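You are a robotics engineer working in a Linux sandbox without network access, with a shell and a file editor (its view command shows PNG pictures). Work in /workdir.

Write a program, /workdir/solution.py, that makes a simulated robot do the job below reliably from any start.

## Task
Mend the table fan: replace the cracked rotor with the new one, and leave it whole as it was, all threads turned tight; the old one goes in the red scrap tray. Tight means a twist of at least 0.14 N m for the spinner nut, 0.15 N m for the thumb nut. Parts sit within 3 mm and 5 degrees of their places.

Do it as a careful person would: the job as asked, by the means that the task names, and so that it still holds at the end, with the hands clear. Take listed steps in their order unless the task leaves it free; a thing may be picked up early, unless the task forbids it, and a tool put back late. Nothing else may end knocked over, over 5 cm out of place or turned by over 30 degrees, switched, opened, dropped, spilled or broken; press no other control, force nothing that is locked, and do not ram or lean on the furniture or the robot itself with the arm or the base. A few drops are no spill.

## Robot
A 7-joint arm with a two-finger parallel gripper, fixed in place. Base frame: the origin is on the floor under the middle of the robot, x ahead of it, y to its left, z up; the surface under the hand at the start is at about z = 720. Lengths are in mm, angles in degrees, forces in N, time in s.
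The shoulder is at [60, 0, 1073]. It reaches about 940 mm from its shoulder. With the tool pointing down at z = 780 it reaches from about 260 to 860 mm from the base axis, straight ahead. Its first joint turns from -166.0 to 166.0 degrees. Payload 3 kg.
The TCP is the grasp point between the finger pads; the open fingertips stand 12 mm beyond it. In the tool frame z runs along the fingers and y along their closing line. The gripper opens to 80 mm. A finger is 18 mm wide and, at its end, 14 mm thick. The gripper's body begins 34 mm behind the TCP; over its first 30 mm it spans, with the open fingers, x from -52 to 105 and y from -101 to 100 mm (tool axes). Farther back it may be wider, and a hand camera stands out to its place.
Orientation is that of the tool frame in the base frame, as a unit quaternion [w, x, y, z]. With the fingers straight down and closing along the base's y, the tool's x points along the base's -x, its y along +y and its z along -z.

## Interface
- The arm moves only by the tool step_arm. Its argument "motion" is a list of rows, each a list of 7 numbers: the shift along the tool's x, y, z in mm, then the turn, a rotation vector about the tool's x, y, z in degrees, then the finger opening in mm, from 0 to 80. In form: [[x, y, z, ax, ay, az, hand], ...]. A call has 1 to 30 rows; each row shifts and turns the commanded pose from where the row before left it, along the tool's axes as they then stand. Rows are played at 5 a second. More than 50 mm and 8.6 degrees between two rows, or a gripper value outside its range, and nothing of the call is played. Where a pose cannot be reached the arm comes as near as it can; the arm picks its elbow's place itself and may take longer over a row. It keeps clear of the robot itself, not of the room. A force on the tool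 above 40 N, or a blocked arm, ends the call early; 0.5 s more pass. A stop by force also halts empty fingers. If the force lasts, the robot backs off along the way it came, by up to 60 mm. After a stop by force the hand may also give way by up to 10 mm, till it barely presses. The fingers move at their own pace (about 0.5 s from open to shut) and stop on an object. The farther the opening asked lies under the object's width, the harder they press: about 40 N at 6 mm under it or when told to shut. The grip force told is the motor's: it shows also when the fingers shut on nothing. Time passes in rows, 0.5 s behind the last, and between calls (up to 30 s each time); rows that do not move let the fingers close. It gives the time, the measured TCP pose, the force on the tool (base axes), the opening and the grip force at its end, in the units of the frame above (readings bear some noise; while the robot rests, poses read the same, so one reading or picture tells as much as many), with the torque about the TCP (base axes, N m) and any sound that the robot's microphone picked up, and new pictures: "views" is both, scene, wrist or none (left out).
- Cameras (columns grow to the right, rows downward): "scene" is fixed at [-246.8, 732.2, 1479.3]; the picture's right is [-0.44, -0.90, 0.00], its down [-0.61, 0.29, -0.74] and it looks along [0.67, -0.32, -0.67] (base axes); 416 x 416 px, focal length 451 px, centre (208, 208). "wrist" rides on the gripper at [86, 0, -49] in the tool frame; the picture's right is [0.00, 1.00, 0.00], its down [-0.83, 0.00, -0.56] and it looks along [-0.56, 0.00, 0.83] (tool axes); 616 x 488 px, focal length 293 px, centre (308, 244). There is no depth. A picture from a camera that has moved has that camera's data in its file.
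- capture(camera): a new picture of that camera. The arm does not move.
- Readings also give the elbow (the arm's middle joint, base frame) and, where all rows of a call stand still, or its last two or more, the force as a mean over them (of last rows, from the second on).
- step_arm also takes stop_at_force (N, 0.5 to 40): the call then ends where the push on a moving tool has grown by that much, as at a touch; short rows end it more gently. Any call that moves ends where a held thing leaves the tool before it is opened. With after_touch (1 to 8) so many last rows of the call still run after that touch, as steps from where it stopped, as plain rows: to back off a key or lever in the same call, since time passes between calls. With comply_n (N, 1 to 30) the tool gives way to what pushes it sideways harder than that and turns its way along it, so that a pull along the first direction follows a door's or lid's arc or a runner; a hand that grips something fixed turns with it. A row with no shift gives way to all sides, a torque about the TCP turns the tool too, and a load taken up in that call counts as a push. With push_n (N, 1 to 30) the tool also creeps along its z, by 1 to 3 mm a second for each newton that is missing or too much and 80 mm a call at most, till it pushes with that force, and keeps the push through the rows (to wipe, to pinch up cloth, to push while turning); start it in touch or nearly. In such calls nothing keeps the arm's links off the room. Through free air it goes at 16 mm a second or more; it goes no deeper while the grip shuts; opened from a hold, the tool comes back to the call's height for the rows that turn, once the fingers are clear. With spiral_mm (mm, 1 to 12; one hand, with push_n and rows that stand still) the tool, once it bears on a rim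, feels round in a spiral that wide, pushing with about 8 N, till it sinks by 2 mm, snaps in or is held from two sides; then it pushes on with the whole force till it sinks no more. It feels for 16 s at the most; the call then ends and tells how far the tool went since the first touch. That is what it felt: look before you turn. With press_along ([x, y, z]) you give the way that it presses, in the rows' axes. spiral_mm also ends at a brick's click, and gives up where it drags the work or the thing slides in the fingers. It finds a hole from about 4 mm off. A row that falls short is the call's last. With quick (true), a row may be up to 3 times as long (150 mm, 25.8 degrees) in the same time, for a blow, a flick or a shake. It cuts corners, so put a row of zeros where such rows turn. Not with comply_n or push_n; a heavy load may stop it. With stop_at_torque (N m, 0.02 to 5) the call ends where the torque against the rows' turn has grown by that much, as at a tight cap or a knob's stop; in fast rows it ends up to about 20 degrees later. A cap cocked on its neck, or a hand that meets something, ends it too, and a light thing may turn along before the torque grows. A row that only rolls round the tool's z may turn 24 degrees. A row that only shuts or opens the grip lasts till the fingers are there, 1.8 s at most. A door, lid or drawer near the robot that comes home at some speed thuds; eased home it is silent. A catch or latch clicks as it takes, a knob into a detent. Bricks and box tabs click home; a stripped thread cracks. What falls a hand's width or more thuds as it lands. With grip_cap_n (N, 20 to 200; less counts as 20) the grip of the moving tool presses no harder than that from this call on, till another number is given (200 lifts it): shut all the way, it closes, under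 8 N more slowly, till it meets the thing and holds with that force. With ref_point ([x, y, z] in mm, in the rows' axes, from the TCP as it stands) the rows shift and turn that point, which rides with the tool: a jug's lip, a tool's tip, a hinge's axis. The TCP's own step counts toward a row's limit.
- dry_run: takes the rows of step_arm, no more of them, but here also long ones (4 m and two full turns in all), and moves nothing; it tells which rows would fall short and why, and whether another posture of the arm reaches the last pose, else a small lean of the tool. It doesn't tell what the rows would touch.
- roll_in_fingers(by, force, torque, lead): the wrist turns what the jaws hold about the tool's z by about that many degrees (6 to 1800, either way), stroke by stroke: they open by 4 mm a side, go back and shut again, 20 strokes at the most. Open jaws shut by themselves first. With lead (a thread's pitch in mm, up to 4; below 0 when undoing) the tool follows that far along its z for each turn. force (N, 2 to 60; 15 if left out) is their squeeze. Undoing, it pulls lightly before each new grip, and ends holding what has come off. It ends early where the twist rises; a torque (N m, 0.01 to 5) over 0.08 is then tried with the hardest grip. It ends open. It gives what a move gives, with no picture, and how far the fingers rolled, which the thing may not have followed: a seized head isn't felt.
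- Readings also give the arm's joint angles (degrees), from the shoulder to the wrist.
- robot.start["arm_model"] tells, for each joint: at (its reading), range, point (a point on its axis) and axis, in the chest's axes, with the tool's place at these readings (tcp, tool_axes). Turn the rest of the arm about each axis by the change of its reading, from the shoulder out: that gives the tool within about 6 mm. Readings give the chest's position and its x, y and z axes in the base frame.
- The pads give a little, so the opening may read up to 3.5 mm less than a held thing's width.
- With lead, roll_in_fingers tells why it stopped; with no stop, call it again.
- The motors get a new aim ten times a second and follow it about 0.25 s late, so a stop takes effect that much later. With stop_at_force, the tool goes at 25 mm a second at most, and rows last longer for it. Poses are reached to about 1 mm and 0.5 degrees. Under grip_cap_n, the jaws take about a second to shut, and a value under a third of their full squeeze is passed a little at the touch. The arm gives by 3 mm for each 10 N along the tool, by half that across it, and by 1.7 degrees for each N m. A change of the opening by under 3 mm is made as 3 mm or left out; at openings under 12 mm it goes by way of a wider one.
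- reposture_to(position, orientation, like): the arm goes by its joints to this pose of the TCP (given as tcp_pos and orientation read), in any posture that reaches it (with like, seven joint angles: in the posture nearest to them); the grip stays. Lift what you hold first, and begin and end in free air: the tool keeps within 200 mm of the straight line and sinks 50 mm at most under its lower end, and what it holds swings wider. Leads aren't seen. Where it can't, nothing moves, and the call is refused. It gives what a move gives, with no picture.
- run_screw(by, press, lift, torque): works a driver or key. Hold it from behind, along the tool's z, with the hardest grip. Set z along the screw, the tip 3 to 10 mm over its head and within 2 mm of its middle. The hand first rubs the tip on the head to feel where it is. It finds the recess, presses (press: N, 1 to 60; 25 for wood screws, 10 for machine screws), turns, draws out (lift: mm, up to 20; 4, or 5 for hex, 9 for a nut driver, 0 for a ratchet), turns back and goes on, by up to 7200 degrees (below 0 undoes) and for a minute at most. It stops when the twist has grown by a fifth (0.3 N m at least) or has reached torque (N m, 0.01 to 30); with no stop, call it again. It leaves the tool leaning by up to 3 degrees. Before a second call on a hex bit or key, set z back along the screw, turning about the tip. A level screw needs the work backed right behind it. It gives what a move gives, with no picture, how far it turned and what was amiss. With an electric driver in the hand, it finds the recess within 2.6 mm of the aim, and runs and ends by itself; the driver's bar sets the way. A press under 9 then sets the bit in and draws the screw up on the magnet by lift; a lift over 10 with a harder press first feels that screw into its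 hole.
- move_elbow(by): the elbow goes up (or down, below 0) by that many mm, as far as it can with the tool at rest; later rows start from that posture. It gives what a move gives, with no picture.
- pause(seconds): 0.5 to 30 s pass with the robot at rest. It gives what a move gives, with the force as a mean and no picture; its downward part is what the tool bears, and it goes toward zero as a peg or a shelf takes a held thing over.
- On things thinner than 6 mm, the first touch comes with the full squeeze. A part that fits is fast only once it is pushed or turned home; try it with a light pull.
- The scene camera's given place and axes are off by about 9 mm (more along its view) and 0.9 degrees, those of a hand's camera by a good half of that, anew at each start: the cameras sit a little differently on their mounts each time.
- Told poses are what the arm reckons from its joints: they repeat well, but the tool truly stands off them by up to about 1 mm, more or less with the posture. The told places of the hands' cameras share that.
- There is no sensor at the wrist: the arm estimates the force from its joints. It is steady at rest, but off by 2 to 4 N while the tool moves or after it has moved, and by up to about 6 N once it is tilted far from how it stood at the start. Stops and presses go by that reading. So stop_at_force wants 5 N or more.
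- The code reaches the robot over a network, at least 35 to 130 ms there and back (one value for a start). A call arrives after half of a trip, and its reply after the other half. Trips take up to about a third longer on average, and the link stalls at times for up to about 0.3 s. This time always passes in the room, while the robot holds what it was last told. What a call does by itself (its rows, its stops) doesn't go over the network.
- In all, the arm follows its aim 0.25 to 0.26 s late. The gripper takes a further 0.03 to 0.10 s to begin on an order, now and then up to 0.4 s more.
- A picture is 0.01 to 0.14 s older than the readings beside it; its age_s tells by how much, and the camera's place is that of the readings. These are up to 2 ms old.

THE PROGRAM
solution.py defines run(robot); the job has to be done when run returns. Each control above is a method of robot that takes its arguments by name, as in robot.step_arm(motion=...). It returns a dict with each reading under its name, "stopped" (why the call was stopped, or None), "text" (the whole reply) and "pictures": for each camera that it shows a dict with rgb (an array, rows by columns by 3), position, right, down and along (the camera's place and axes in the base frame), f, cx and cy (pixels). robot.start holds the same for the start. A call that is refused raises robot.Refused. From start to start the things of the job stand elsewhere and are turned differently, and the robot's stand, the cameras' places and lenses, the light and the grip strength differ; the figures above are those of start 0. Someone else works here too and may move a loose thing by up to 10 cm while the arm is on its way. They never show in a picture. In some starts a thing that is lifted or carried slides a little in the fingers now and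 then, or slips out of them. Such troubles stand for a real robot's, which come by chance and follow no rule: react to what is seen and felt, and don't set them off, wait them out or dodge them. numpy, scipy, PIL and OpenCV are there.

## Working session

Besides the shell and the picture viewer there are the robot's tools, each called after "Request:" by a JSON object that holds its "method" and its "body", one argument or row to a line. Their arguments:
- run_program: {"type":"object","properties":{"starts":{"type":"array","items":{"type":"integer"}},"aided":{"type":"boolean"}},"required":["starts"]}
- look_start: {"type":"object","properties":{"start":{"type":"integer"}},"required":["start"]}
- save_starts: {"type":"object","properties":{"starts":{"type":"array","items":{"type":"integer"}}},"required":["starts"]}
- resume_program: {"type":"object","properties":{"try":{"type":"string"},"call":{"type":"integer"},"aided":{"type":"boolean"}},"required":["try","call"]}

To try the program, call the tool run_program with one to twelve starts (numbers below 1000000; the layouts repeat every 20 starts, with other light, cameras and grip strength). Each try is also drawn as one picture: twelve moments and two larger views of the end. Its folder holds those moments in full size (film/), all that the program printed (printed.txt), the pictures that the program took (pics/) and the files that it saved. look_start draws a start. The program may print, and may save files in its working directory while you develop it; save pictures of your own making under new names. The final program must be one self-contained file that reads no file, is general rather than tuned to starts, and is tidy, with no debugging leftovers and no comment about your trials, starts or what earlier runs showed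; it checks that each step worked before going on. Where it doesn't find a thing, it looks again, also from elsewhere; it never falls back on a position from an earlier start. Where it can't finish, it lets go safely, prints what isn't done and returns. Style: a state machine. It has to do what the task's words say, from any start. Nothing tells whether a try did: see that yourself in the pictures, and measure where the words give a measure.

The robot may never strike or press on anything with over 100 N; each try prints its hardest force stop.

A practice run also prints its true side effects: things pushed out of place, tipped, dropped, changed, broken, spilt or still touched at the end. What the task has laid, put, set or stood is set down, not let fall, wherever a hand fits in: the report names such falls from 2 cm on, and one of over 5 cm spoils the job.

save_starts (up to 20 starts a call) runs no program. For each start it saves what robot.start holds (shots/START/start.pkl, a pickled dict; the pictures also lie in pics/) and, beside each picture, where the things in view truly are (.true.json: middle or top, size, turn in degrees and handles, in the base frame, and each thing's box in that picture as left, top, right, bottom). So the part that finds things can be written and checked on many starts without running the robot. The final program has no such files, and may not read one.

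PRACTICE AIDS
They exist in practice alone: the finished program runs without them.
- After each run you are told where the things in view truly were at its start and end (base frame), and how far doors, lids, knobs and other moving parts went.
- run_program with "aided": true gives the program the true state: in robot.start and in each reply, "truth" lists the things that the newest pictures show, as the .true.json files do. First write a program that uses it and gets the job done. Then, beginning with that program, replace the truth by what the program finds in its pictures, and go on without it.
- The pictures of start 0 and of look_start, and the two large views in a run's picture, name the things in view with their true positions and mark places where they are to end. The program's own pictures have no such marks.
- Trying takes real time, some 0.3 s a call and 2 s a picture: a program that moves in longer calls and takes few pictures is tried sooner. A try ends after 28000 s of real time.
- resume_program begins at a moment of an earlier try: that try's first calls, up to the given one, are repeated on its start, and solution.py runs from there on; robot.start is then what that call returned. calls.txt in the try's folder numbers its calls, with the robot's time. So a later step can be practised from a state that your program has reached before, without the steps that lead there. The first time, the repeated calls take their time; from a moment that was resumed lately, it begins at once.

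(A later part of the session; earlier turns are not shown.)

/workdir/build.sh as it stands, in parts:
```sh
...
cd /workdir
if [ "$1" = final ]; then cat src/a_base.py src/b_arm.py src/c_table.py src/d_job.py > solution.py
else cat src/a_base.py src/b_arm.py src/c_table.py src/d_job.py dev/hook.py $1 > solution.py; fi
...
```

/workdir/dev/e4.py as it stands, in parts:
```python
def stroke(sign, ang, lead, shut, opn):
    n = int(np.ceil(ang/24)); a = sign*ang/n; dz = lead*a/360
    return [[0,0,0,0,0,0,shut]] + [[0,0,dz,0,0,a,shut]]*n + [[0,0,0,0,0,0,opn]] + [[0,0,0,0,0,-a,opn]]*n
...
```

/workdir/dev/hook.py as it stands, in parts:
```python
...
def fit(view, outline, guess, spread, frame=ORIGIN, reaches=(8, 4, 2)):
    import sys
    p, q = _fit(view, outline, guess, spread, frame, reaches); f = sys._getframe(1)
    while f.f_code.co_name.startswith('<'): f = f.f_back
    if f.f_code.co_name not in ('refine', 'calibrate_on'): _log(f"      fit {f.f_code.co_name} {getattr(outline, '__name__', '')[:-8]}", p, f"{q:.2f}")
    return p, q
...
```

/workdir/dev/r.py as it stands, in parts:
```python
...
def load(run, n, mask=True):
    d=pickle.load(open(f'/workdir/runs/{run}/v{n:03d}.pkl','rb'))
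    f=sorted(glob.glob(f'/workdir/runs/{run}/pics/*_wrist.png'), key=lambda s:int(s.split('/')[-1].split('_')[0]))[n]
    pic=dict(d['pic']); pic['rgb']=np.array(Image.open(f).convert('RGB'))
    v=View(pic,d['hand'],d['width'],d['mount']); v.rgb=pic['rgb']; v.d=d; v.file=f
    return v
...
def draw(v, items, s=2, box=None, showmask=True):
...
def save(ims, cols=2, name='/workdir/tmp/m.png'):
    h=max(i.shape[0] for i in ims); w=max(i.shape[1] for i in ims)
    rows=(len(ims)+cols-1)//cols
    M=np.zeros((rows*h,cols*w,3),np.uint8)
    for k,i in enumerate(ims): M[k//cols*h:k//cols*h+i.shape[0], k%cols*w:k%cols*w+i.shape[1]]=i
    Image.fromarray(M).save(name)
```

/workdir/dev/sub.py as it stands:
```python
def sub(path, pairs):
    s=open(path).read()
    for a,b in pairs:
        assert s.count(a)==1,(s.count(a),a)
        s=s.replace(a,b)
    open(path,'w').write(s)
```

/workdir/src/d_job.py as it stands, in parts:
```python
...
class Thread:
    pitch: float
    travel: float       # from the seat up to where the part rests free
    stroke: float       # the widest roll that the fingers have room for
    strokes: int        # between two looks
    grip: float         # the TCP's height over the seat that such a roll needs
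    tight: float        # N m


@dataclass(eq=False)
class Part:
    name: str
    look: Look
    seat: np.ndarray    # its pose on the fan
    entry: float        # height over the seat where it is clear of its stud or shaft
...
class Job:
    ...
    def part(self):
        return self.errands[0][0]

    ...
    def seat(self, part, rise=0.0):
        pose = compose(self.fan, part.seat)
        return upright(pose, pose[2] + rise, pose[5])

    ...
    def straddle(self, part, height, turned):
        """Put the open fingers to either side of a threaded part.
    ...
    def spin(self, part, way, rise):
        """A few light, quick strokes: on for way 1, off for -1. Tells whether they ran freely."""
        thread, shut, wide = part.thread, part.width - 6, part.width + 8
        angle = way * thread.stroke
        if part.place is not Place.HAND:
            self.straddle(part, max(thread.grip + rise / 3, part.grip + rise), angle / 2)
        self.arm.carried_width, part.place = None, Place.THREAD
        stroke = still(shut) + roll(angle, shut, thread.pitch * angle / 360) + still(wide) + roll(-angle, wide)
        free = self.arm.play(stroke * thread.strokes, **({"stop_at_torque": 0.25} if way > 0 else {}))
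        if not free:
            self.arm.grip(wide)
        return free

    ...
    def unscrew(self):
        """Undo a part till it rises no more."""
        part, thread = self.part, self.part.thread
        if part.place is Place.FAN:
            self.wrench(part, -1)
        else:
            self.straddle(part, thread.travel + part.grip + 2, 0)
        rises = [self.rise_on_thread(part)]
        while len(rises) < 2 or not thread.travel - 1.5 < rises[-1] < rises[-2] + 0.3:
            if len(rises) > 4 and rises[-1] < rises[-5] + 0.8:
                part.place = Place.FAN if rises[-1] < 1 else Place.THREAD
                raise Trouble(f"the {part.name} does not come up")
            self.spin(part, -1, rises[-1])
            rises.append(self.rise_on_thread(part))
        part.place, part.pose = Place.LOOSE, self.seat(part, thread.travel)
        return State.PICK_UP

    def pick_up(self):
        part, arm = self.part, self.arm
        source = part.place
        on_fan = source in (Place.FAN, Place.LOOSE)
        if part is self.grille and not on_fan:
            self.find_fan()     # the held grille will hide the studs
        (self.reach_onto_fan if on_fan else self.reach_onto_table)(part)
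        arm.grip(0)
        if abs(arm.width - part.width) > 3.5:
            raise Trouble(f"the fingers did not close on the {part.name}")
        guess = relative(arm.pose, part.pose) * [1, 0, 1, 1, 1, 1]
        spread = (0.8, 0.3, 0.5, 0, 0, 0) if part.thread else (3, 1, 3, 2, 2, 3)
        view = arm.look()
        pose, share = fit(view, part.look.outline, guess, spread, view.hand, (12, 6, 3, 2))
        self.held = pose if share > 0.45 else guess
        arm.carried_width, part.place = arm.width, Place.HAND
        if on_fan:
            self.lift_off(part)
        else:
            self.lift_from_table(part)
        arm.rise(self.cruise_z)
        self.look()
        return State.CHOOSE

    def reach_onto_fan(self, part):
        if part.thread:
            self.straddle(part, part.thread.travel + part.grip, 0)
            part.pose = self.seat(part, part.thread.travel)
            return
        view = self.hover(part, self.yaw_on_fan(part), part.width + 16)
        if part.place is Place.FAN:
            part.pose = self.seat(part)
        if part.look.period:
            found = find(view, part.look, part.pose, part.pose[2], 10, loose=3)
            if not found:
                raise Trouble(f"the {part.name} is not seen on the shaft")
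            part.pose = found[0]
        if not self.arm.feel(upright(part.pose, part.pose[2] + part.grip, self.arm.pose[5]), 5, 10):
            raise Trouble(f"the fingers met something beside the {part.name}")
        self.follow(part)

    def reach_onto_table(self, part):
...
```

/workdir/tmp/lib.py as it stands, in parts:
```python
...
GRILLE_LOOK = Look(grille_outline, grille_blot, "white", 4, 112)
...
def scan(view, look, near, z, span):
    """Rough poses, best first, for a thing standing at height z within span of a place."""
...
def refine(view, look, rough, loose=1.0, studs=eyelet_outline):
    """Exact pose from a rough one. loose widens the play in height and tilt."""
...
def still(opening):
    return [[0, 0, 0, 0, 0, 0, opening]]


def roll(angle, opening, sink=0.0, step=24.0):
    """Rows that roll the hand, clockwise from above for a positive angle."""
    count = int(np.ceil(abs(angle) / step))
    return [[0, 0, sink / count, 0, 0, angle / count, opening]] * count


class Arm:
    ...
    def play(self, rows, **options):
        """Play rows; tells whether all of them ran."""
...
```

```bash
cd /workdir; cp -r src src_011; cat > tmp/e1.py <<'E'
import sys; sys.path.insert(0,'dev')
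from sub import sub
sub('src/d_job.py', [
('''    tight: float        # N m

''','''    tight: float        # N m

    @property
    def lead(self):
        """The way along the thread in one stroke."""
        return self.pitch * self.stroke / 360

'''),
("roll(angle, shut, thread.pitch * angle / 360)", "roll(angle, shut, way * thread.lead)"),
('''        """Undo a part till it rises no more."""
''','''        """Undo a nut till it rises no more, the spinner up to its last stroke."""
'''),
('''rises[-2] + 0.3:
            if len(rises) > 4''','''rises[-2] + 0.3:
            if part is self.spinner and rises[-1] > thread.travel - 0.5:
                break
            if len(rises) > 4'''),
('''        (self.reach_onto_fan if on_fan else self.reach_onto_table)(part)
''','''        if not on_fan:
            self.reach_onto_table(part)
        elif part.thread:
            self.reach_onto_thread(part)
        else:
            self.reach_onto_fan(part)
'''),
('''    def reach_onto_fan(self, part):
        if part.thread:
            self.straddle(part, part.thread.travel + part.grip, 0)
            part.pose = self.seat(part, part.thread.travel)
            return
        view =''','''    def reach_onto_thread(self, part):
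        """A free spinner may topple, so it is not let go after its last stroke."""
        thread = part.thread
        part.pose = self.seat(part, thread.travel)
        if part is self.spinner:
            self.straddle(part, thread.travel + part.grip, -thread.stroke / 2)
            self.arm.play(still(0) + roll(-thread.stroke, 0, -thread.lead))
            part.pose = self.seat(part, thread.travel + thread.lead)
        else:
            self.straddle(part, thread.travel + part.grip, 0)
            part.pose = self.seat(part, thread.travel)

    def reach_onto_fan(self, part):
        view ='''),
('''        thread = part.thread
        part.pose = self.seat(part, thread.travel)
        if part is self.spinner:''','''        thread = part.thread
        if part is self.spinner:'''),
])
E
python3 tmp/e1.py; diff -r src src_011; ./build.sh; cat build.sh; timeout 500 python3 dev/mock.py | tail -8
```

```text
diff -r src/d_job.py src_011/d_job.py
42,46d41
<     @property
<     def lead(self):
<         """The way along the thread in one stroke."""
<         return self.pitch * self.stroke / 360
< 
275c270
<         stroke = still(shut) + roll(angle, shut, way * thread.lead) + still(wide) + roll(-angle, wide)
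---
>         stroke = still(shut) + roll(angle, shut, thread.pitch * angle / 360) + still(wide) + roll(-angle, wide)
382c377
<         """Undo a nut till it rises no more, the spinner up to its last stroke."""
---
>         """Undo a part till it rises no more."""
390,391d384
<             if part is self.spinner and rises[-1] > thread.travel - 0.5:
<                 break
406,411c399
<         if not on_fan:
<             self.reach_onto_table(part)
<         elif part.thread:
<             self.reach_onto_thread(part)
<         else:
<             self.reach_onto_fan(part)
---
>         (self.reach_onto_fan if on_fan else self.reach_onto_table)(part)
429,439d416
<     def reach_onto_thread(self, part):
<         """A free spinner may topple, so it is not let go after its last stroke."""
<         thread = part.thread
<         if part is self.spinner:
<             self.straddle(part, thread.travel + part.grip, -thread.stroke / 2)
<             self.arm.play(still(0) + roll(-thread.stroke, 0, -thread.lead))
<             part.pose = self.seat(part, thread.travel + thread.lead)
<         else:
<             self.straddle(part, thread.travel + part.grip, 0)
<             part.pose = self.seat(part, thread.travel)
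< 
440a418,421
>         if part.thread:
>             self.straddle(part, part.thread.travel + part.grip, 0)
>             part.pose = self.seat(part, part.thread.travel)
>             return
1456 tmp/lib.py
#!/bin/sh
cd /workdir
if [ "$1" = final ]; then cat src/a_base.py src/b_arm.py src/c_table.py src/d_job.py > solution.py
else cat src/a_base.py src/b_arm.py src/c_table.py src/d_job.py dev/hook.py $1 > solution.py; fi
cat src/a_base.py src/b_arm.py src/c_table.py src/d_job.py > tmp/lib.py
python3 -m pyflakes tmp/lib.py 2>/dev/null; python3 -c "import ast;ast.parse(open('solution.py').read())"; wc -l tmp/lib.py
3 1004s 580 calls [None, None, None, np.float64(0.0)] ['the part has slipped out of the fingers', 'the part has slipped out of the fingers', 'the part has slipped out of the fingers', 'the new rotor is not seen where it was', 'the new rotor is not seen where it was', 'the new rotor is not seen where it was', 'the new rotor is not seen where it was', 'the new rotor is not seen where it was', 'the spinner nut is not seen where it was', 'the part has slipped out of the fingers', 'the spinner nut is not seen where it was', 'the spinner nut is not seen where it was', 'the spinner nut is not seen where it was', 'the thumb nut is not seen where it was', 'the thumb nut is not seen where it was', 'the part has slipped out of the fingers', 'the thumb nut is not seen where it was', 'the thumb nut is not in sight', 'the thumb nut is not in sight', 'the thumb nut is not in sight', 'the thumb nut is not in sight']
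Stopped, because the thumb nut is not seen where it was. Not done:
- the thumb nut is still to go to the fan
- the thumb nut is still to go to the fan
- the thumb nut is still to go to the fan
3 892s 485 calls [None, None, None, np.float64(0.0)] ['the part has slipped out of the fingers', 'the part has slipped out of the fingers', 'the part has slipped out of the fingers', 'the part has slipped out of the fingers', 'the spinner nut is not seen where it was', 'the new rotor is not seen where it was', 'the part has slipped out of the fingers', 'the spinner nut is not seen where it was', 'the grille is not seen where it was', 'the thumb nut is not seen where it was', 'the thumb nut is not seen where it was', 'the thumb nut is not seen where it was', 'the thumb nut is not seen where it was', 'the thumb nut is not seen where it was', 'the thumb nut is not seen where it was', 'the thumb nut is not seen where it was', 'the thumb nut is not seen where it was']
The fan has its new rotor and is closed tight; the cracked rotor lies in the tray.
3 1387s 751 calls [np.float64(0.0), np.float64(0.0), np.float64(0.0), np.float64(0.0)] ['the thumb nut is not seen where it was', 'the part has slipped out of the fingers', 'the part has slipped out of the fingers', 'the spinner nut is not seen where it was', 'the new rotor is not seen where it was', 'the new rotor is not seen where it was', 'the spinner nut is not seen where it was', 'the spinner nut is not seen where it was', 'the spinner nut is not seen where it was', 'the spinner nut is not seen where it was', 'the spinner nut is not seen where it was', 'the spinner nut is not seen where it was', 'the grille is not seen where it was', 'the grille is not seen where it was', 'the thumb nut is not seen where it was', 'the thumb nut is not seen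 where it was', 'the thumb nut is not seen where it was', 'the thumb nut is not seen where it was']
```

Request:
{"method": "run_program", "body": {
  "starts": [200,203,204,205,206,215,216,219,214,210,208,211]
}}

```text
start 200: the program ran to its end; ended at 1246 s after 571 calls; force stops 0; side effects: none; picture: runs/012_start200/film.png
truly, at the start (base frame, mm): new rotor middle [298.0, 677.0, 739.0], turned -166.0 degrees; front grille middle [493.0, 450.0, 875.0], turned -45.0 degrees; spinner nut middle [484.0, 442.0, 856.0], turned -45.0 degrees; thumb nut middle [565.0, 523.0, 867.0], turned -45.0 degrees; thumb nut middle [374.0, 471.0, 867.0], turned -45.0 degrees; thumb nut middle [514.0, 332.0, 867.0], turned -45.0 degrees; cracked rotor middle [489.0, 443.0, 827.0], turned -45.0 degrees; fan scrap top [699.0, 227.0, 724.0], turned -81.0 degrees
truly, at the end (base frame, mm): new rotor middle [485.0, 438.0, 827.0], turned -122.0 degrees; front grille middle [491.0, 451.0, 875.0], turned -44.0 degrees; spinner nut middle [482.0, 442.0, 856.0], turned 169.0 degrees; thumb nut middle [562.0, 523.0, 867.0], turned -109.0 degrees; thumb nut middle [372.0, 470.0, 867.0], turned -158.0 degrees; thumb nut middle [513.0, 332.0, 867.0], turned -113.0 degrees; cracked rotor middle [701.0, 224.0, 743.0], turned -115.0 degrees; fan scrap top [699.0, 227.0, 724.0], turned -81.0 degrees; teal table fan middle [491.0, 451.0, 794.0], turned -44.0 degrees; leaflet middle [774.0, 590.0, 853.0], turned -46.0 degrees; red scrap tray middle [699.0, 227.0, 737.0], turned -81.0 degrees
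The fan has its new rotor and is closed tight; the cracked rotor lies in the tray.

start 203: the program ran to its end; ended at 1303 s after 651 calls; force stops 0; side effects: none; picture: runs/012_start203/film.png
truly, at the start (base frame, mm): new rotor middle [328.0, 637.0, 739.0], turned 143.0 degrees; front grille middle [493.0, 450.0, 875.0], turned -45.0 degrees; spinner nut middle [484.0, 442.0, 856.0], turned -45.0 degrees; thumb nut middle [565.0, 523.0, 867.0], turned -45.0 degrees; thumb nut middle [374.0, 471.0, 867.0], turned -45.0 degrees; thumb nut middle [514.0, 332.0, 867.0], turned -45.0 degrees; cracked rotor middle [489.0, 443.0, 827.0], turned -45.0 degrees; fan scrap top [696.0, 252.0, 724.0], turned -16.0 degrees
truly, at the end (base frame, mm): new rotor middle [484.0, 437.0, 827.0], turned -167.0 degrees; front grille middle [493.0, 450.0, 875.0], turned -45.0 degrees; spinner nut middle [485.0, 442.0, 856.0], turned 172.0 degrees; thumb nut middle [566.0, 522.0, 867.0], turned -95.0 degrees; thumb nut middle [375.0, 471.0, 867.0], turned -111.0 degrees; thumb nut middle [514.0, 331.0, 867.0], turned -90.0 degrees; cracked rotor middle [697.0, 249.0, 743.0], turned -116.0 degrees; fan scrap top [696.0, 252.0, 724.0], turned -16.0 degrees; teal table fan middle [494.0, 450.0, 794.0], turned -45.0 degrees; leaflet middle [632.0, 763.0, 853.0], turned -38.0 degrees; red scrap tray middle [696.0, 252.0, 737.0], turned -16.0 degrees
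The fan has its new rotor and is closed tight; the cracked rotor lies in the tray.

start 204: the program ran to its end; ended at 1225 s after 564 calls; force stops 0; side effects: none; picture: runs/012_start204/film.png
truly, at the start (base frame, mm): new rotor middle [268.0, 703.0, 739.0], turned -10.0 degrees; front grille middle [457.0, 485.0, 875.0], turned -45.0 degrees; spinner nut middle [449.0, 477.0, 856.0], turned -45.0 degrees; thumb nut middle [530.0, 558.0, 867.0], turned -45.0 degrees; thumb nut middle [339.0, 507.0, 867.0], turned -45.0 degrees; thumb nut middle [479.0, 367.0, 867.0], turned -45.0 degrees; cracked rotor middle [453.0, 479.0, 827.0], turned -45.0 degrees; fan scrap top [714.0, 284.0, 724.0], turned -31.0 degrees; teal table fan middle [458.0, 486.0, 794.0], turned -45.0 degrees
truly, at the end (base frame, mm): new rotor middle [445.0, 482.0, 827.0], turned 42.0 degrees; front grille middle [454.0, 486.0, 875.0], turned -44.0 degrees; spinner nut middle [446.0, 478.0, 856.0], turned 175.0 degrees; thumb nut middle [525.0, 559.0, 867.0], turned -117.0 degrees; thumb nut middle [335.0, 506.0, 867.0], turned -112.0 degrees; thumb nut middle [476.0, 368.0, 867.0], turned -166.0 degrees; cracked rotor middle [716.0, 279.0, 743.0], turned -117.0 degrees; fan scrap top [714.0, 284.0, 724.0], turned -31.0 degrees; teal table fan middle [454.0, 486.0, 794.0], turned -44.0 degrees; leaflet middle [600.0, 753.0, 853.0], turned -39.0 degrees; red scrap tray middle [714.0, 284.0, 737.0], turned -31.0 degrees
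The fan has its new rotor and is closed tight; the cracked rotor lies in the tray.

start 205: the program ran to its end; ended at 1314 s after 639 calls; force stops 0; side effects: none; picture: runs/012_start205/film.png
truly, at the start (base frame, mm): new rotor middle [227.0, 594.0, 739.0], turned 32.0 degrees; front grille middle [422.0, 450.0, 875.0], turned -45.0 degrees; spinner nut middle [414.0, 442.0, 856.0], turned -45.0 degrees; thumb nut middle [494.0, 523.0, 867.0], turned -45.0 degrees; thumb nut middle [304.0, 471.0, 867.0], turned -45.0 degrees; thumb nut middle [443.0, 332.0, 867.0], turned -45.0 degrees; cracked rotor middle [418.0, 443.0, 827.0], turned -45.0 degrees; fan scrap top [705.0, 272.0, 724.0], turned -22.0 degrees; teal table fan middle [422.0, 450.0, 794.0], turned -45.0 degrees; red scrap tray middle [705.0, 272.0, 737.0], turned -22.0 degrees
truly, at the end (base frame, mm): new rotor middle [409.0, 441.0, 827.0], turned 129.0 degrees; front grille middle [421.0, 450.0, 875.0], turned -44.0 degrees; spinner nut middle [413.0, 442.0, 856.0], turned 171.0 degrees; thumb nut middle [492.0, 524.0, 867.0], turned -129.0 degrees; thumb nut middle [302.0, 469.0, 867.0], turned -110.0 degrees; thumb nut middle [444.0, 332.0, 867.0], turned -115.0 degrees; cracked rotor middle [709.0, 268.0, 743.0], turned -120.0 degrees; fan scrap top [705.0, 272.0, 724.0], turned -22.0 degrees; teal table fan middle [421.0, 450.0, 794.0], turned -44.0 degrees; leaflet middle [588.0, 698.0, 853.0], turned -41.0 degrees; red scrap tray middle [705.0, 272.0, 737.0], turned -22.0 degrees
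The fan has its new rotor and is closed tight; the cracked rotor lies in the tray.

start 206: the program ran to its end; ended at 69 s after 36 calls; force stops 0; side effects: none; picture: runs/012_start206/film.png
truly, at the start (base frame, mm): new rotor middle [377.0, 619.0, 739.0], turned 19.0 degrees; front grille middle [493.0, 379.0, 875.0], turned -45.0 degrees; spinner nut middle [484.0, 371.0, 856.0], turned -45.0 degrees; thumb nut middle [565.0, 452.0, 867.0], turned -45.0 degrees; thumb nut middle [374.0, 401.0, 867.0], turned -45.0 degrees; thumb nut middle [514.0, 261.0, 867.0], turned -45.0 degrees; cracked rotor middle [489.0, 373.0, 827.0], turned -45.0 degrees; fan scrap top [727.0, 155.0, 724.0], turned -75.0 degrees; teal table fan middle [493.0, 380.0, 794.0], turned -45.0 degrees
truly, at the end (base frame, mm): new rotor middle [377.0, 619.0, 739.0], turned 19.0 degrees; front grille middle [493.0, 379.0, 875.0], turned -45.0 degrees; spinner nut middle [484.0, 371.0, 856.0], turned -45.0 degrees; thumb nut middle [565.0, 452.0, 867.0], turned -45.0 degrees; thumb nut middle [374.0, 401.0, 867.0], turned -45.0 degrees; thumb nut middle [514.0, 261.0, 867.0], turned -45.0 degrees; cracked rotor middle [489.0, 373.0, 827.0], turned -45.0 degrees; fan scrap top [727.0, 155.0, 724.0], turned -75.0 degrees; teal table fan middle [493.0, 380.0, 794.0], turned -45.0 degrees; leaflet middle [709.0, 621.0, 853.0], turned -46.0 degrees; red scrap tray middle [727.0, 155.0, 737.0], turned -75.0 degrees
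#6 survey: the fan is not seen from above
#13 survey: the fan is not seen from above
#20 survey: the fan is not seen from above
#27 survey: the fan is not seen from above
#34 survey: the fan is not seen from above
Stopped, because the fan is not seen from above. Not done:
- the thumb nut is still to go to the table
- the thumb nut is still to go to the table
- the thumb nut is still to go to the table
- the grille is still to go to the table
- the spinner nut is still to go to the table
- the cracked rotor is still to go to the tray
- the new rotor is still to go to the fan
- the spinner nut is still to go to the fan
- the grille is still to go to the fan
- the thumb nut is still to go to the fan
- the thumb nut is still to go to the fan
- the thumb nut is still to go to the fan

start 215: the program ran to its end; ended at 1335 s after 652 calls; force stops 0; side effects: none; picture: runs/012_start215/film.png
truly, at the start (base frame, mm): new rotor middle [266.0, 572.0, 739.0], turned -134.0 degrees; front grille middle [422.0, 379.0, 875.0], turned -45.0 degrees; spinner nut middle [414.0, 371.0, 856.0], turned -45.0 degrees; thumb nut middle [494.0, 452.0, 867.0], turned -45.0 degrees; thumb nut middle [304.0, 401.0, 867.0], turned -45.0 degrees; thumb nut middle [443.0, 261.0, 867.0], turned -45.0 degrees; cracked rotor middle [418.0, 373.0, 827.0], turned -45.0 degrees; fan scrap top [621.0, 142.0, 724.0], turned -15.0 degrees; red scrap tray middle [621.0, 142.0, 737.0], turned -15.0 degrees; teal table fan middle [422.0, 380.0, 794.0], turned -45.0 degrees
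truly, at the end (base frame, mm): new rotor middle [417.0, 370.0, 827.0], turned -78.0 degrees; front grille middle [420.0, 380.0, 875.0], turned -46.0 degrees; spinner nut middle [412.0, 371.0, 856.0], turned 163.0 degrees; thumb nut middle [494.0, 451.0, 867.0], turned -70.0 degrees; thumb nut middle [302.0, 402.0, 867.0], turned -79.0 degrees; thumb nut middle [440.0, 261.0, 867.0], turned 145.0 degrees; cracked rotor middle [624.0, 139.0, 743.0], turned -123.0 degrees; fan scrap top [621.0, 142.0, 724.0], turned -15.0 degrees; teal table fan middle [420.0, 379.0, 794.0], turned -46.0 degrees; leaflet middle [619.0, 599.0, 853.0], turned -56.0 degrees; red scrap tray middle [621.0, 142.0, 737.0], turned -15.0 degrees
The fan has its new rotor and is closed tight; the cracked rotor lies in the tray.

start 216: the program ran to its end; ended at 1278 s after 624 calls; force stops 0; side effects: none; picture: runs/012_start216/film.png
truly, at the start (base frame, mm): new rotor middle [338.0, 604.0, 739.0], turned 31.0 degrees; front grille middle [563.0, 450.0, 875.0], turned -45.0 degrees; spinner nut middle [555.0, 442.0, 856.0], turned -45.0 degrees; thumb nut middle [636.0, 523.0, 867.0], turned -45.0 degrees; thumb nut middle [445.0, 471.0, 867.0], turned -45.0 degrees; thumb nut middle [585.0, 332.0, 867.0], turned -45.0 degrees; cracked rotor middle [559.0, 443.0, 827.0], turned -45.0 degrees; fan scrap top [828.0, 319.0, 724.0], turned -38.0 degrees
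truly, at the end (base frame, mm): new rotor middle [549.0, 444.0, 827.0], turned 72.0 degrees; front grille middle [560.0, 450.0, 875.0], turned -44.0 degrees; spinner nut middle [552.0, 440.0, 856.0], turned 169.0 degrees; thumb nut middle [631.0, 523.0, 867.0], turned -128.0 degrees; thumb nut middle [442.0, 468.0, 867.0], turned -68.0 degrees; thumb nut middle [584.0, 331.0, 867.0], turned -86.0 degrees; cracked rotor middle [820.0, 312.0, 743.0], turned -109.0 degrees; fan scrap top [828.0, 319.0, 724.0], turned -38.0 degrees; teal table fan middle [561.0, 449.0, 794.0], turned -44.0 degrees; leaflet middle [694.0, 717.0, 853.0], turned -47.0 degrees; red scrap tray middle [828.0, 319.0, 737.0], turned -38.0 degrees
The fan has its new rotor and is closed tight; the cracked rotor lies in the tray.

start 219: the program ran to its end; ended at 1213 s after 550 calls; force stops 0; side effects: none; picture: runs/012_start219/film.png
truly, at the start (base frame, mm): new rotor middle [235.0, 671.0, 739.0], turned 120.0 degrees; front grille middle [351.0, 450.0, 875.0], turned -45.0 degrees; spinner nut middle [343.0, 442.0, 856.0], turned -45.0 degrees; thumb nut middle [424.0, 523.0, 867.0], turned -45.0 degrees; thumb nut middle [233.0, 471.0, 867.0], turned -45.0 degrees; thumb nut middle [372.0, 332.0, 867.0], turned -45.0 degrees; cracked rotor middle [347.0, 443.0, 827.0], turned -45.0 degrees; fan scrap top [602.0, 253.0, 724.0], turned -53.0 degrees; teal table fan middle [351.0, 450.0, 794.0], turned -45.0 degrees; red scrap tray middle [602.0, 253.0, 737.0], turned -53.0 degrees
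truly, at the end (base frame, mm): new rotor middle [340.0, 436.0, 827.0], turned -166.0 degrees; front grille middle [349.0, 449.0, 875.0], turned -43.0 degrees; spinner nut middle [341.0, 440.0, 856.0], turned 179.0 degrees; thumb nut middle [419.0, 524.0, 867.0], turned -180.0 degrees; thumb nut middle [230.0, 466.0, 867.0], turned -63.0 degrees; thumb nut middle [374.0, 331.0, 867.0], turned -60.0 degrees; cracked rotor middle [604.0, 249.0, 743.0], turned -121.0 degrees; fan scrap top [602.0, 253.0, 724.0], turned -53.0 degrees; teal table fan middle [349.0, 449.0, 794.0], turned -43.0 degrees; leaflet middle [674.0, 598.0, 853.0], turned -55.0 degrees; red scrap tray middle [602.0, 253.0, 737.0], turned -53.0 degrees
The fan has its new rotor and is closed tight; the cracked rotor lies in the tray.

start 214: the program ran to its end; ended at 1326 s after 639 calls; force stops 0; side effects: none; picture: runs/012_start214/film.png
truly, at the start (base frame, mm): new rotor middle [106.0, 613.0, 739.0], turned 74.0 degrees; front grille middle [386.0, 415.0, 875.0], turned -45.0 degrees; spinner nut middle [378.0, 407.0, 856.0], turned -45.0 degrees; thumb nut middle [459.0, 487.0, 867.0], turned -45.0 degrees; thumb nut middle [268.0, 436.0, 867.0], turned -45.0 degrees; thumb nut middle [408.0, 296.0, 867.0], turned -45.0 degrees; cracked rotor middle [383.0, 408.0, 827.0], turned -45.0 degrees; fan scrap top [582.0, 165.0, 724.0], turned -34.0 degrees; teal table fan middle [387.0, 415.0, 794.0], turned -45.0 degrees
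truly, at the end (base frame, mm): new rotor middle [372.0, 405.0, 827.0], turned 125.0 degrees; front grille middle [385.0, 413.0, 875.0], turned -45.0 degrees; spinner nut middle [376.0, 405.0, 856.0], turned 171.0 degrees; thumb nut middle [457.0, 485.0, 867.0], turned -97.0 degrees; thumb nut middle [266.0, 435.0, 867.0], turned -101.0 degrees; thumb nut middle [405.0, 295.0, 867.0], turned -115.0 degrees; cracked rotor middle [584.0, 162.0, 743.0], turned -126.0 degrees; fan scrap top [582.0, 165.0, 724.0], turned -34.0 degrees; teal table fan middle [385.0, 413.0, 794.0], turned -45.0 degrees; leaflet middle [519.0, 715.0, 853.0], turned -59.0 degrees; red scrap tray middle [582.0, 165.0, 737.0], turned -34.0 degrees
The fan has its new rotor and is closed tight; the cracked rotor lies in the tray.

start 210: the program ran to its end; ended at 1196 s after 554 calls; force stops 0; side effects: none; picture: runs/012_start210/film.png
truly, at the start (base frame, mm): new rotor middle [142.0, 575.0, 739.0], turned 137.0 degrees; front grille middle [386.0, 415.0, 875.0], turned -45.0 degrees; spinner nut middle [378.0, 407.0, 856.0], turned -45.0 degrees; thumb nut middle [459.0, 487.0, 867.0], turned -45.0 degrees; thumb nut middle [268.0, 436.0, 867.0], turned -45.0 degrees; thumb nut middle [408.0, 296.0, 867.0], turned -45.0 degrees; cracked rotor middle [383.0, 408.0, 827.0], turned -45.0 degrees; fan scrap top [658.0, 204.0, 724.0], turned -47.0 degrees; teal table fan middle [387.0, 415.0, 794.0], turned -45.0 degrees
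truly, at the end (base frame, mm): new rotor middle [377.0, 401.0, 827.0], turned -168.0 degrees; front grille middle [385.0, 414.0, 875.0], turned -45.0 degrees; spinner nut middle [377.0, 406.0, 856.0], turned 179.0 degrees; thumb nut middle [458.0, 487.0, 867.0], turned -96.0 degrees; thumb nut middle [267.0, 434.0, 867.0], turned -69.0 degrees; thumb nut middle [408.0, 296.0, 867.0], turned -81.0 degrees; cracked rotor middle [661.0, 198.0, 743.0], turned -124.0 degrees; fan scrap top [658.0, 204.0, 724.0], turned -47.0 degrees; teal table fan middle [386.0, 414.0, 794.0], turned -45.0 degrees; leaflet middle [558.0, 714.0, 853.0], turned -46.0 degrees
The fan has its new rotor and is closed tight; the cracked rotor lies in the tray.

start 208: the program ran to its end; ended at 1238 s after 556 calls; force stops 0; side effects: none; picture: runs/012_start208/film.png
truly, at the start (base frame, mm): new rotor middle [245.0, 678.0, 739.0], turned -51.0 degrees; front grille middle [457.0, 485.0, 875.0], turned -45.0 degrees; spinner nut middle [449.0, 477.0, 856.0], turned -45.0 degrees; thumb nut middle [530.0, 558.0, 867.0], turned -45.0 degrees; thumb nut middle [339.0, 507.0, 867.0], turned -45.0 degrees; thumb nut middle [479.0, 367.0, 867.0], turned -45.0 degrees; cracked rotor middle [453.0, 479.0, 827.0], turned -45.0 degrees; fan scrap top [621.0, 274.0, 724.0], turned -52.0 degrees
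truly, at the end (base frame, mm): new rotor middle [450.0, 483.0, 827.0], turned -1.0 degrees; front grille middle [456.0, 487.0, 875.0], turned -45.0 degrees; spinner nut middle [447.0, 479.0, 856.0], turned 158.0 degrees; thumb nut middle [528.0, 559.0, 867.0], turned -73.0 degrees; thumb nut middle [337.0, 510.0, 867.0], turned -69.0 degrees; thumb nut middle [476.0, 369.0, 867.0], turned -81.0 degrees; cracked rotor middle [622.0, 270.0, 743.0], turned -117.0 degrees; fan scrap top [621.0, 274.0, 724.0], turned -52.0 degrees; teal table fan middle [456.0, 488.0, 794.0], turned -45.0 degrees; leaflet middle [635.0, 669.0, 853.0], turned -46.0 degrees; red scrap tray middle [621.0, 274.0, 737.0], turned -52.0 degrees
The fan has its new rotor and is closed tight; the cracked rotor lies in the tray.

start 211: the program ran to its end; ended at 1248 s after 616 calls; force stops 0; side effects: none; picture: runs/012_start211/film.png
truly, at the start (base frame, mm): new rotor middle [121.0, 519.0, 739.0], turned 172.0 degrees; front grille middle [351.0, 379.0, 875.0], turned -45.0 degrees; spinner nut middle [343.0, 371.0, 856.0], turned -45.0 degrees; thumb nut middle [424.0, 452.0, 867.0], turned -45.0 degrees; thumb nut middle [233.0, 401.0, 867.0], turned -45.0 degrees; thumb nut middle [372.0, 261.0, 867.0], turned -45.0 degrees; cracked rotor middle [347.0, 373.0, 827.0], turned -45.0 degrees; fan scrap top [620.0, 232.0, 724.0], turned -53.0 degrees; red scrap tray middle [620.0, 232.0, 737.0], turned -53.0 degrees
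truly, at the end (base frame, mm): new rotor middle [343.0, 366.0, 827.0], turned -135.0 degrees; front grille middle [350.0, 379.0, 875.0], turned -44.0 degrees; spinner nut middle [342.0, 370.0, 856.0], turned 163.0 degrees; thumb nut middle [422.0, 451.0, 867.0], turned -105.0 degrees; thumb nut middle [231.0, 398.0, 867.0], turned -115.0 degrees; thumb nut middle [373.0, 260.0, 867.0], turned -93.0 degrees; cracked rotor middle [622.0, 227.0, 743.0], turned -120.0 degrees; fan scrap top [620.0, 232.0, 724.0], turned -53.0 degrees; teal table fan middle [350.0, 378.0, 794.0], turned -44.0 degrees; leaflet middle [494.0, 636.0, 853.0], turned -38.0 degrees; red scrap tray middle [620.0, 232.0, 737.0], turned -53.0 degrees
#181 pick_up: the part has slipped out of the fingers
The fan has its new rotor and is closed tight; the cracked rotor lies in the tray.
```

```bash
cd /workdir; cut -c1-220 runs/012_start206/log.txt | head -40; cd dev; cat > y2.py <<'E'
from r import *
ims=[load('012_start206',n).rgb for n in (1,2,3,4)]
save(ims,2)
E
python3 y2.py
```

```text
SURVEY #0 rt0 thumb nut FAN > TABLE
  #1 1s 3r [ 167.6  378.4 1150.8    0.1    0.0    0.0] F [ 2.1  0.4 -1.6] Tz-0.19 w79.9 ff0.0  
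  #2 4s 10r [ 174.1  405.6 1149.2   -0.3    0.0   74.2] F [ 0.8 -2.4 -1.6] Tz0.07 w79.9 ff0.2  
  #3 5s LOOK1 [ 174.1  405.7 1149.3   -0.3    0.0   74.2] F [ 1.2 -2.7 -1.4] Tz0.08 w79.9 ff0.0  
      find white [(array([485.0, 370.2, 861.2,   1.0,   0.1,  45.2]), 0.98)]
  #4 10s 13r [485.8 370.6 999.5   0.1  -0.1 -24.0] F [ 0.7 -1.3 -0.1] Tz0.06 w79.9 ff0.1  
  #5 10s LOOK2 [485.3 370.5 999.7   0.1   0.1 -24.0] F [ 0.5 -1.0 -0.1] Tz0.1 w79.9 ff0.0  
      find white []
  #6 13s LOOK3 [485.3 370.4 999.6   0.1   0.1 -24.0] F [ 0.5 -1.2 -0.2] Tz0.09 w79.9 ff0.0  
      find white []
!! survey: Trouble the fan is not seen from above
BACK_OFF #6 rt41 thumb nut FAN > TABLE
  #7 15s 1r [485.3 370.4 999.6   0.1   0.1 -24.0] F [ 0.4 -0.9  0.0] Tz0.09 w29.3 ff0.0  
CHOOSE #7 rt45 thumb nut FAN > TABLE
SURVEY #7 rt45 thumb nut FAN > TABLE
  #8 17s 4r [ 484.3  370.4 1150.5    0.1   -0.0  -24.0] F [ 2.9 -0.6 -2.9] Tz0.01 w29.3 ff0.1  
  #9 19s 9r [ 377.2  275.1 1149.2    0.4   -0.1   41.1] F [ 4.0 -0.4 -1.8] Tz0.14 w29.3 ff0.1  
  #10 20s LOOK4 [ 377.5  275.3 1149.2    0.3   -0.0   40.9] F [ 4.1 -0.7 -1.7] Tz0.09 w29.3 ff0.0  
      find white [(array([480.1, 372.0, 869.2,   0.6,   0.0,  44.8]), 0.97)]
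  #11 23s 9r [ 479.3  372.7 1000.3   -0.5   -0.0  -23.5] F [ 1.4 -0.9  0.5] Tz0.02 w29.3 ff0.1  
  #12 24s LOOK5 [ 479.5  372.2 1000.1   -0.4   -0.2  -23.2] F [ 1.9 -1.5 -0.2] Tz0.06 w29.3 ff0.0  
      find white []
  #13 26s LOOK6 [ 479.5  372.2 1000.2   -0.4   -0.2  -23.2] F [ 1.8 -1.7 -0.2] Tz0.05 w29.3 ff0.0  
      find white []
!! survey: Trouble the fan is not seen from above
BACK_OFF #13 rt80 thumb nut FAN > TABLE
  #14 29s 1r [ 479.5  372.2 1000.2   -0.4   -0.2  -23.2] F [ 1.8 -1.6 -0.3] Tz0.05 w29.3 ff0.1  
CHOOSE #14 rt85 thumb nut FAN > TABLE
SURVEY #14 rt85 thumb nut FAN > TABLE
  #15 30s 4r [ 479.6  371.8 1149.9   -0.4   -0.2  -23.3] F [ 2.6 -0.1 -1.0] Tz0.01 w29.3 ff0.1  
  #16 33s 9r [ 374.2  278.7 1149.8    0.1    0.0   41.5] F [ 1.9 -0.8  0.9] Tz0.11 w29.3 ff0.1  
  #17 34s LOOK7 [ 374.5  278.8 1149.5    0.1    0.0   41.4] F [ 2.2 -1.3  0.8] Tz0.1 w29.3 ff0.1  
      find white [(array([480.0, 371.9, 869.4,   0.7,   0.0,  44.8]), 0.97)]
  #18 37s 9r [ 479.6  372.3 1001.0    0.0    0.6  -23.3] F [ 1.5 -1.3  0.2] Tz0.07 w29.3 ff0.0  
  #19 38s LOOK8 [ 479.4  372.3 1000.4    0.1    0.6  -23.1] F [ 1.9 -1.3  0.2] Tz0.05 w29.3 ff0.0  
      find white []
  #20 40s LOOK9 [479.4 372.3 999.9   0.1   0.6 -23.1] F [ 2.2 -1.2  0.3] Tz0.07 w29.3 ff0.0  
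      find white []
!! survey: Trouble the fan is not seen from above
BACK_OFF #20 rt115 thumb nut FAN > TABLE
```

View /workdir/tmp/m.png

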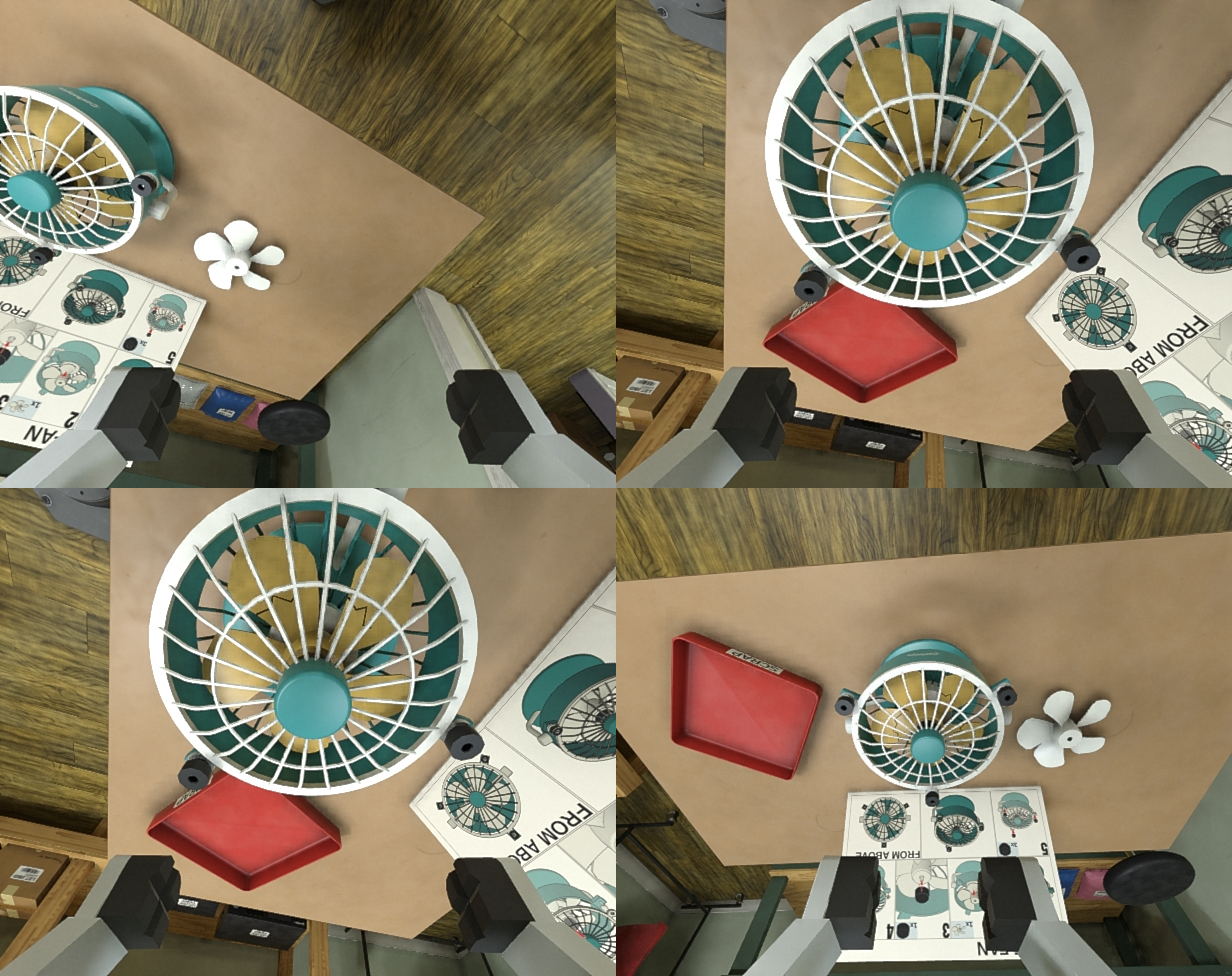

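```bash
cd /workdir/dev; cat > y2.py <<'E'
from r import *
v=load('012_start206',2)
near=np.array([485.0,370.2,861.2,1,0.1,45.2]); ims=[]
print(v.focal, v.centre)
for z in (855,862,869):
  for rough in scan(v,GRILLE_LOOK,near,z,40):
    r1,s1=fit(v, grille_rim, rough, (10,10,5.6,2,2,0), reaches=(14, 8, 4))
    p,s=refine(v,GRILLE_LOOK,rough,loose=8,studs=seated_nuts_outline)
    print(z,rough,r1,round(s1,2),p,round(s,2))
    if z==855: ims.append(draw(v,[(grille_rim,rough),(grille_outline,p)],s=1))
save(ims,2)
E
python3 y2.py; grep -h '= mount' ../runs/01[012]*/log.txt
```

```text
292.6 [307.5 243.5]
855 [499.0 372.2 855.0   0.0   0.0   0.0] [497.7 372.1 857.8   0.3   2.0   0.0] 0.4 [497.2 371.8 857.8  -0.0   2.1  49.8] 0.31
855 [485.0 362.2 855.0   0.0   0.0   0.0] [484.6 364.4 855.1   0.4  -1.5   0.0] 0.28 [484.7 365.0 855.6   0.7  -1.6  50.4] 0.25
855 [469.0 352.2 855.0   0.0   0.0   0.0] [465.9 353.1 857.5   0.5  -0.0   0.0] 0.38 [465.4 353.7 857.0   0.1  -0.2  36.4] 0.24
855 [471.0 388.2 855.0   0.0   0.0   0.0] [471.2 387.8 853.3   0.0   0.3   0.0] 0.22 [470.1 387.8 853.9   0.2   0.2  56.8] 0.24
862 [485.0 374.2 862.0   0.0   0.0   0.0] [481.6 375.6 867.9   0.1  -0.7   0.0] 1.0 [481.5 375.5 867.9   0.2  -0.8  44.8] 0.95
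862 [465.0 352.2 862.0   0.0   0.0   0.0] [466.0 353.1 857.9   0.3  -0.0   0.0] 0.38 [466.9 353.3 857.9   0.0   0.3  57.0] 0.23
862 [465.0 390.2 862.0   0.0   0.0   0.0] [466.8 393.4 860.4   0.0  -0.2   0.0] 0.23 [466.0 393.7 861.1   0.2  -0.5  30.0] 0.23
862 [459.0 372.2 862.0   0.0   0.0   0.0] [453.8 371.3 864.4  -0.2   0.1   0.0] 0.2 [453.5 371.0 863.7  -0.5   0.3   7.1] 0.22
869 [481.0 376.2 869.0   0.0   0.0   0.0] [481.6 375.6 868.0   0.1  -0.7   0.0] 1.0 [481.5 375.5 867.9   0.2  -0.8  44.8] 0.95
869 [509.0 406.2 869.0   0.0   0.0   0.0] [509.6 408.0 867.4   0.0   0.6   0.0] 0.2 [510.0 408.0 866.6  -0.1   0.7  27.0] 0.18
869 [453.0 376.2 869.0   0.0   0.0   0.0] [449.8 377.1 867.9   0.2  -0.2   0.0] 0.22 [450.0 376.7 866.9  -0.2   0.5 110.3] 0.2
869 [459.0 392.2 869.0   0.0   0.0   0.0] [459.5 394.9 868.6   0.1  -0.0   0.0] 0.2 [460.2 395.7 867.4   0.1  -0.3  37.1] 0.25
    = mount [ 4.7 -3.9  8.3  0.7  0.5 -0.3] [484.3 442.0 855.1   0.0   0.1  45.0]
    = mount [-3.5  1.3 -0.9  0.1 -0.4  0.0] [377.8 406.5 855.0   0.1   0.1  45.1]
    = mount [-3.2 -1.7  4.7 -0.1 -0.7  0.4] [342.4 371.2 855.3  -0.1   0.0  45.0]
    = mount [-2.9  3.6 -1.2  0.0 -0.5 -0.1] [413.5 370.8 854.8  -0.0   0.1  45.0]
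    = mount [-1.1  2.6 -4.6  0.2 -0.5 -0.5] [555.1 442.1 855.4   0.0   0.0  44.9]
    = mount [-0.8  6.9 -7.3  0.1 -0.2  0.3] [377.9 407.0 855.6   0.1   0.1  45.1]
    = mount [-3.1  0.9  6.0  0.1  0.6  0.2] [343.8 441.8 855.5   0.1  -0.1  45.1]
    = mount [ 3.9  4.0  7.1  0.2  0.1 -0.0] [484.3 442.1 855.2   0.0   0.0  45.0]
    = mount [ 2.7  3.2 -2.1  0.1 -0.2  0.2] [449.0 477.7 855.2   0.1  -0.0  44.9]
    = mount [-3.0 -0.6 -2.0  0.2 -0.0 -0.4] [413.7 441.7 855.5   0.0  -0.0  44.9]
    = mount [ 2.3 -1.8 -3.0  0.4  0.2 -0.2] [483.9 371.5 855.2   0.0   0.0  45.0]
    = mount [-3.8 -4.4 -5.1  0.0  0.4 -0.1] [449.6 476.7 855.6   0.0   0.0  44.9]
    = mount [ 2.7  6.0 -4.4  0.5 -0.4  0.1] [342.8 371.5 854.9  -0.0   0.0  44.9]
    = mount [ 2.8  1.4  0.2  0.1 -0.5 -0.1] [519.1 477.1 854.9  -0.0   0.1  44.9]
    = mount [-4.6 -3.6 -9.1  0.4 -0.3 -0.0] [307.9 406.7 855.7   0.1  -0.1  45.0]
    = mount [ 0.4  5.2  2.4 -0.1  0.1 -0.1] [449.6 477.7 854.7   0.1  -0.0  45.0]
    = mount [-4.6 -1.4 -0.7  0.8  0.0  0.2] [414.0 371.0 855.3   0.0   0.0  45.0]
    = mount [ 1.4  0.8  0.5 -0.0 -0.6  0.5] [378.0 406.3 855.5  -0.0   0.1  44.9]
    = mount [ 1.4  1.1  7.5  0.4 -0.2  0.0] [342.7 371.5 855.6   0.1   0.0  45.0]
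    = mount [-2.5  2.6 -5.9  0.1  0.2 -0.2] [413.6 512.7 855.3   0.1   0.1  45.0]
    = mount [-0.7 -3.5 -9.0 -0.5 -0.2 -0.5] [414.4 371.5 855.4   0.1  -0.1  44.9]
    = mount [-1.4  0.0  1.1 -0.4 -0.2 -0.0] [378.0 406.9 855.1   0.1   0.0  45.1]
    = mount [-3.2  0.0 -7.3 -0.0  0.3 -0.5] [413.6 371.1 855.0   0.0   0.0  45.0]
    = mount [ 5.9  0.1 -1.5  0.0  0.1 -0.6] [378.5 406.7 855.1   0.1   0.1  45.0]
    = mount [-2.0  0.2  5.2 -0.2  0.5  0.1] [484.0 442.5 854.9   0.1   0.1  45.1]
    = mount [ 6.1 -4.7 -1.4  0.6  0.1  0.4] [484.6 442.0 855.1   0.0   0.1  45.0]
    = mount [-0.2 -0.8 -5.5 -0.1  0.1 -0.4] [449.2 477.4 855.4   0.0   0.1  45.1]
    = mount [-2.1 -2.7  4.4  0.8 -0.0 -0.0] [413.2 441.6 855.2  -0.0  -0.0  45.1]
    = mount [ 4.0 -3.5  4.1  0.2 -0.3 -0.3] [448.9 477.0 854.4  -0.1   0.1  45.0]
    = mount [-1.1  0.3 -2.6  0.4  0.1 -0.1] [378.6 406.4 855.1  -0.1  -0.0  45.0]
    = mount [-2.4 -0.3  1.3 -0.1  0.3  0.4] [342.6 371.1 855.2   0.0   0.0  44.9]
    = mount [ 0.2 -1.4  0.5 -0.2  0.4  0.2] [378.2 406.5 855.2   0.1   0.0  44.9]
    = mount [ 0.0 -6.6  5.4 -0.0 -0.4  0.2] [414.1 371.4 856.4   0.1  -0.1  44.9]
    = mount [ 1.5 -2.3 -1.8 -0.1  0.3 -0.2] [554.4 442.5 855.4   0.1   0.0  45.1]
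    = mount [-6.3 -7.0  3.5  0.3 -0.0  0.3] [342.8 441.9 855.2  -0.0   0.0  45.0]
```

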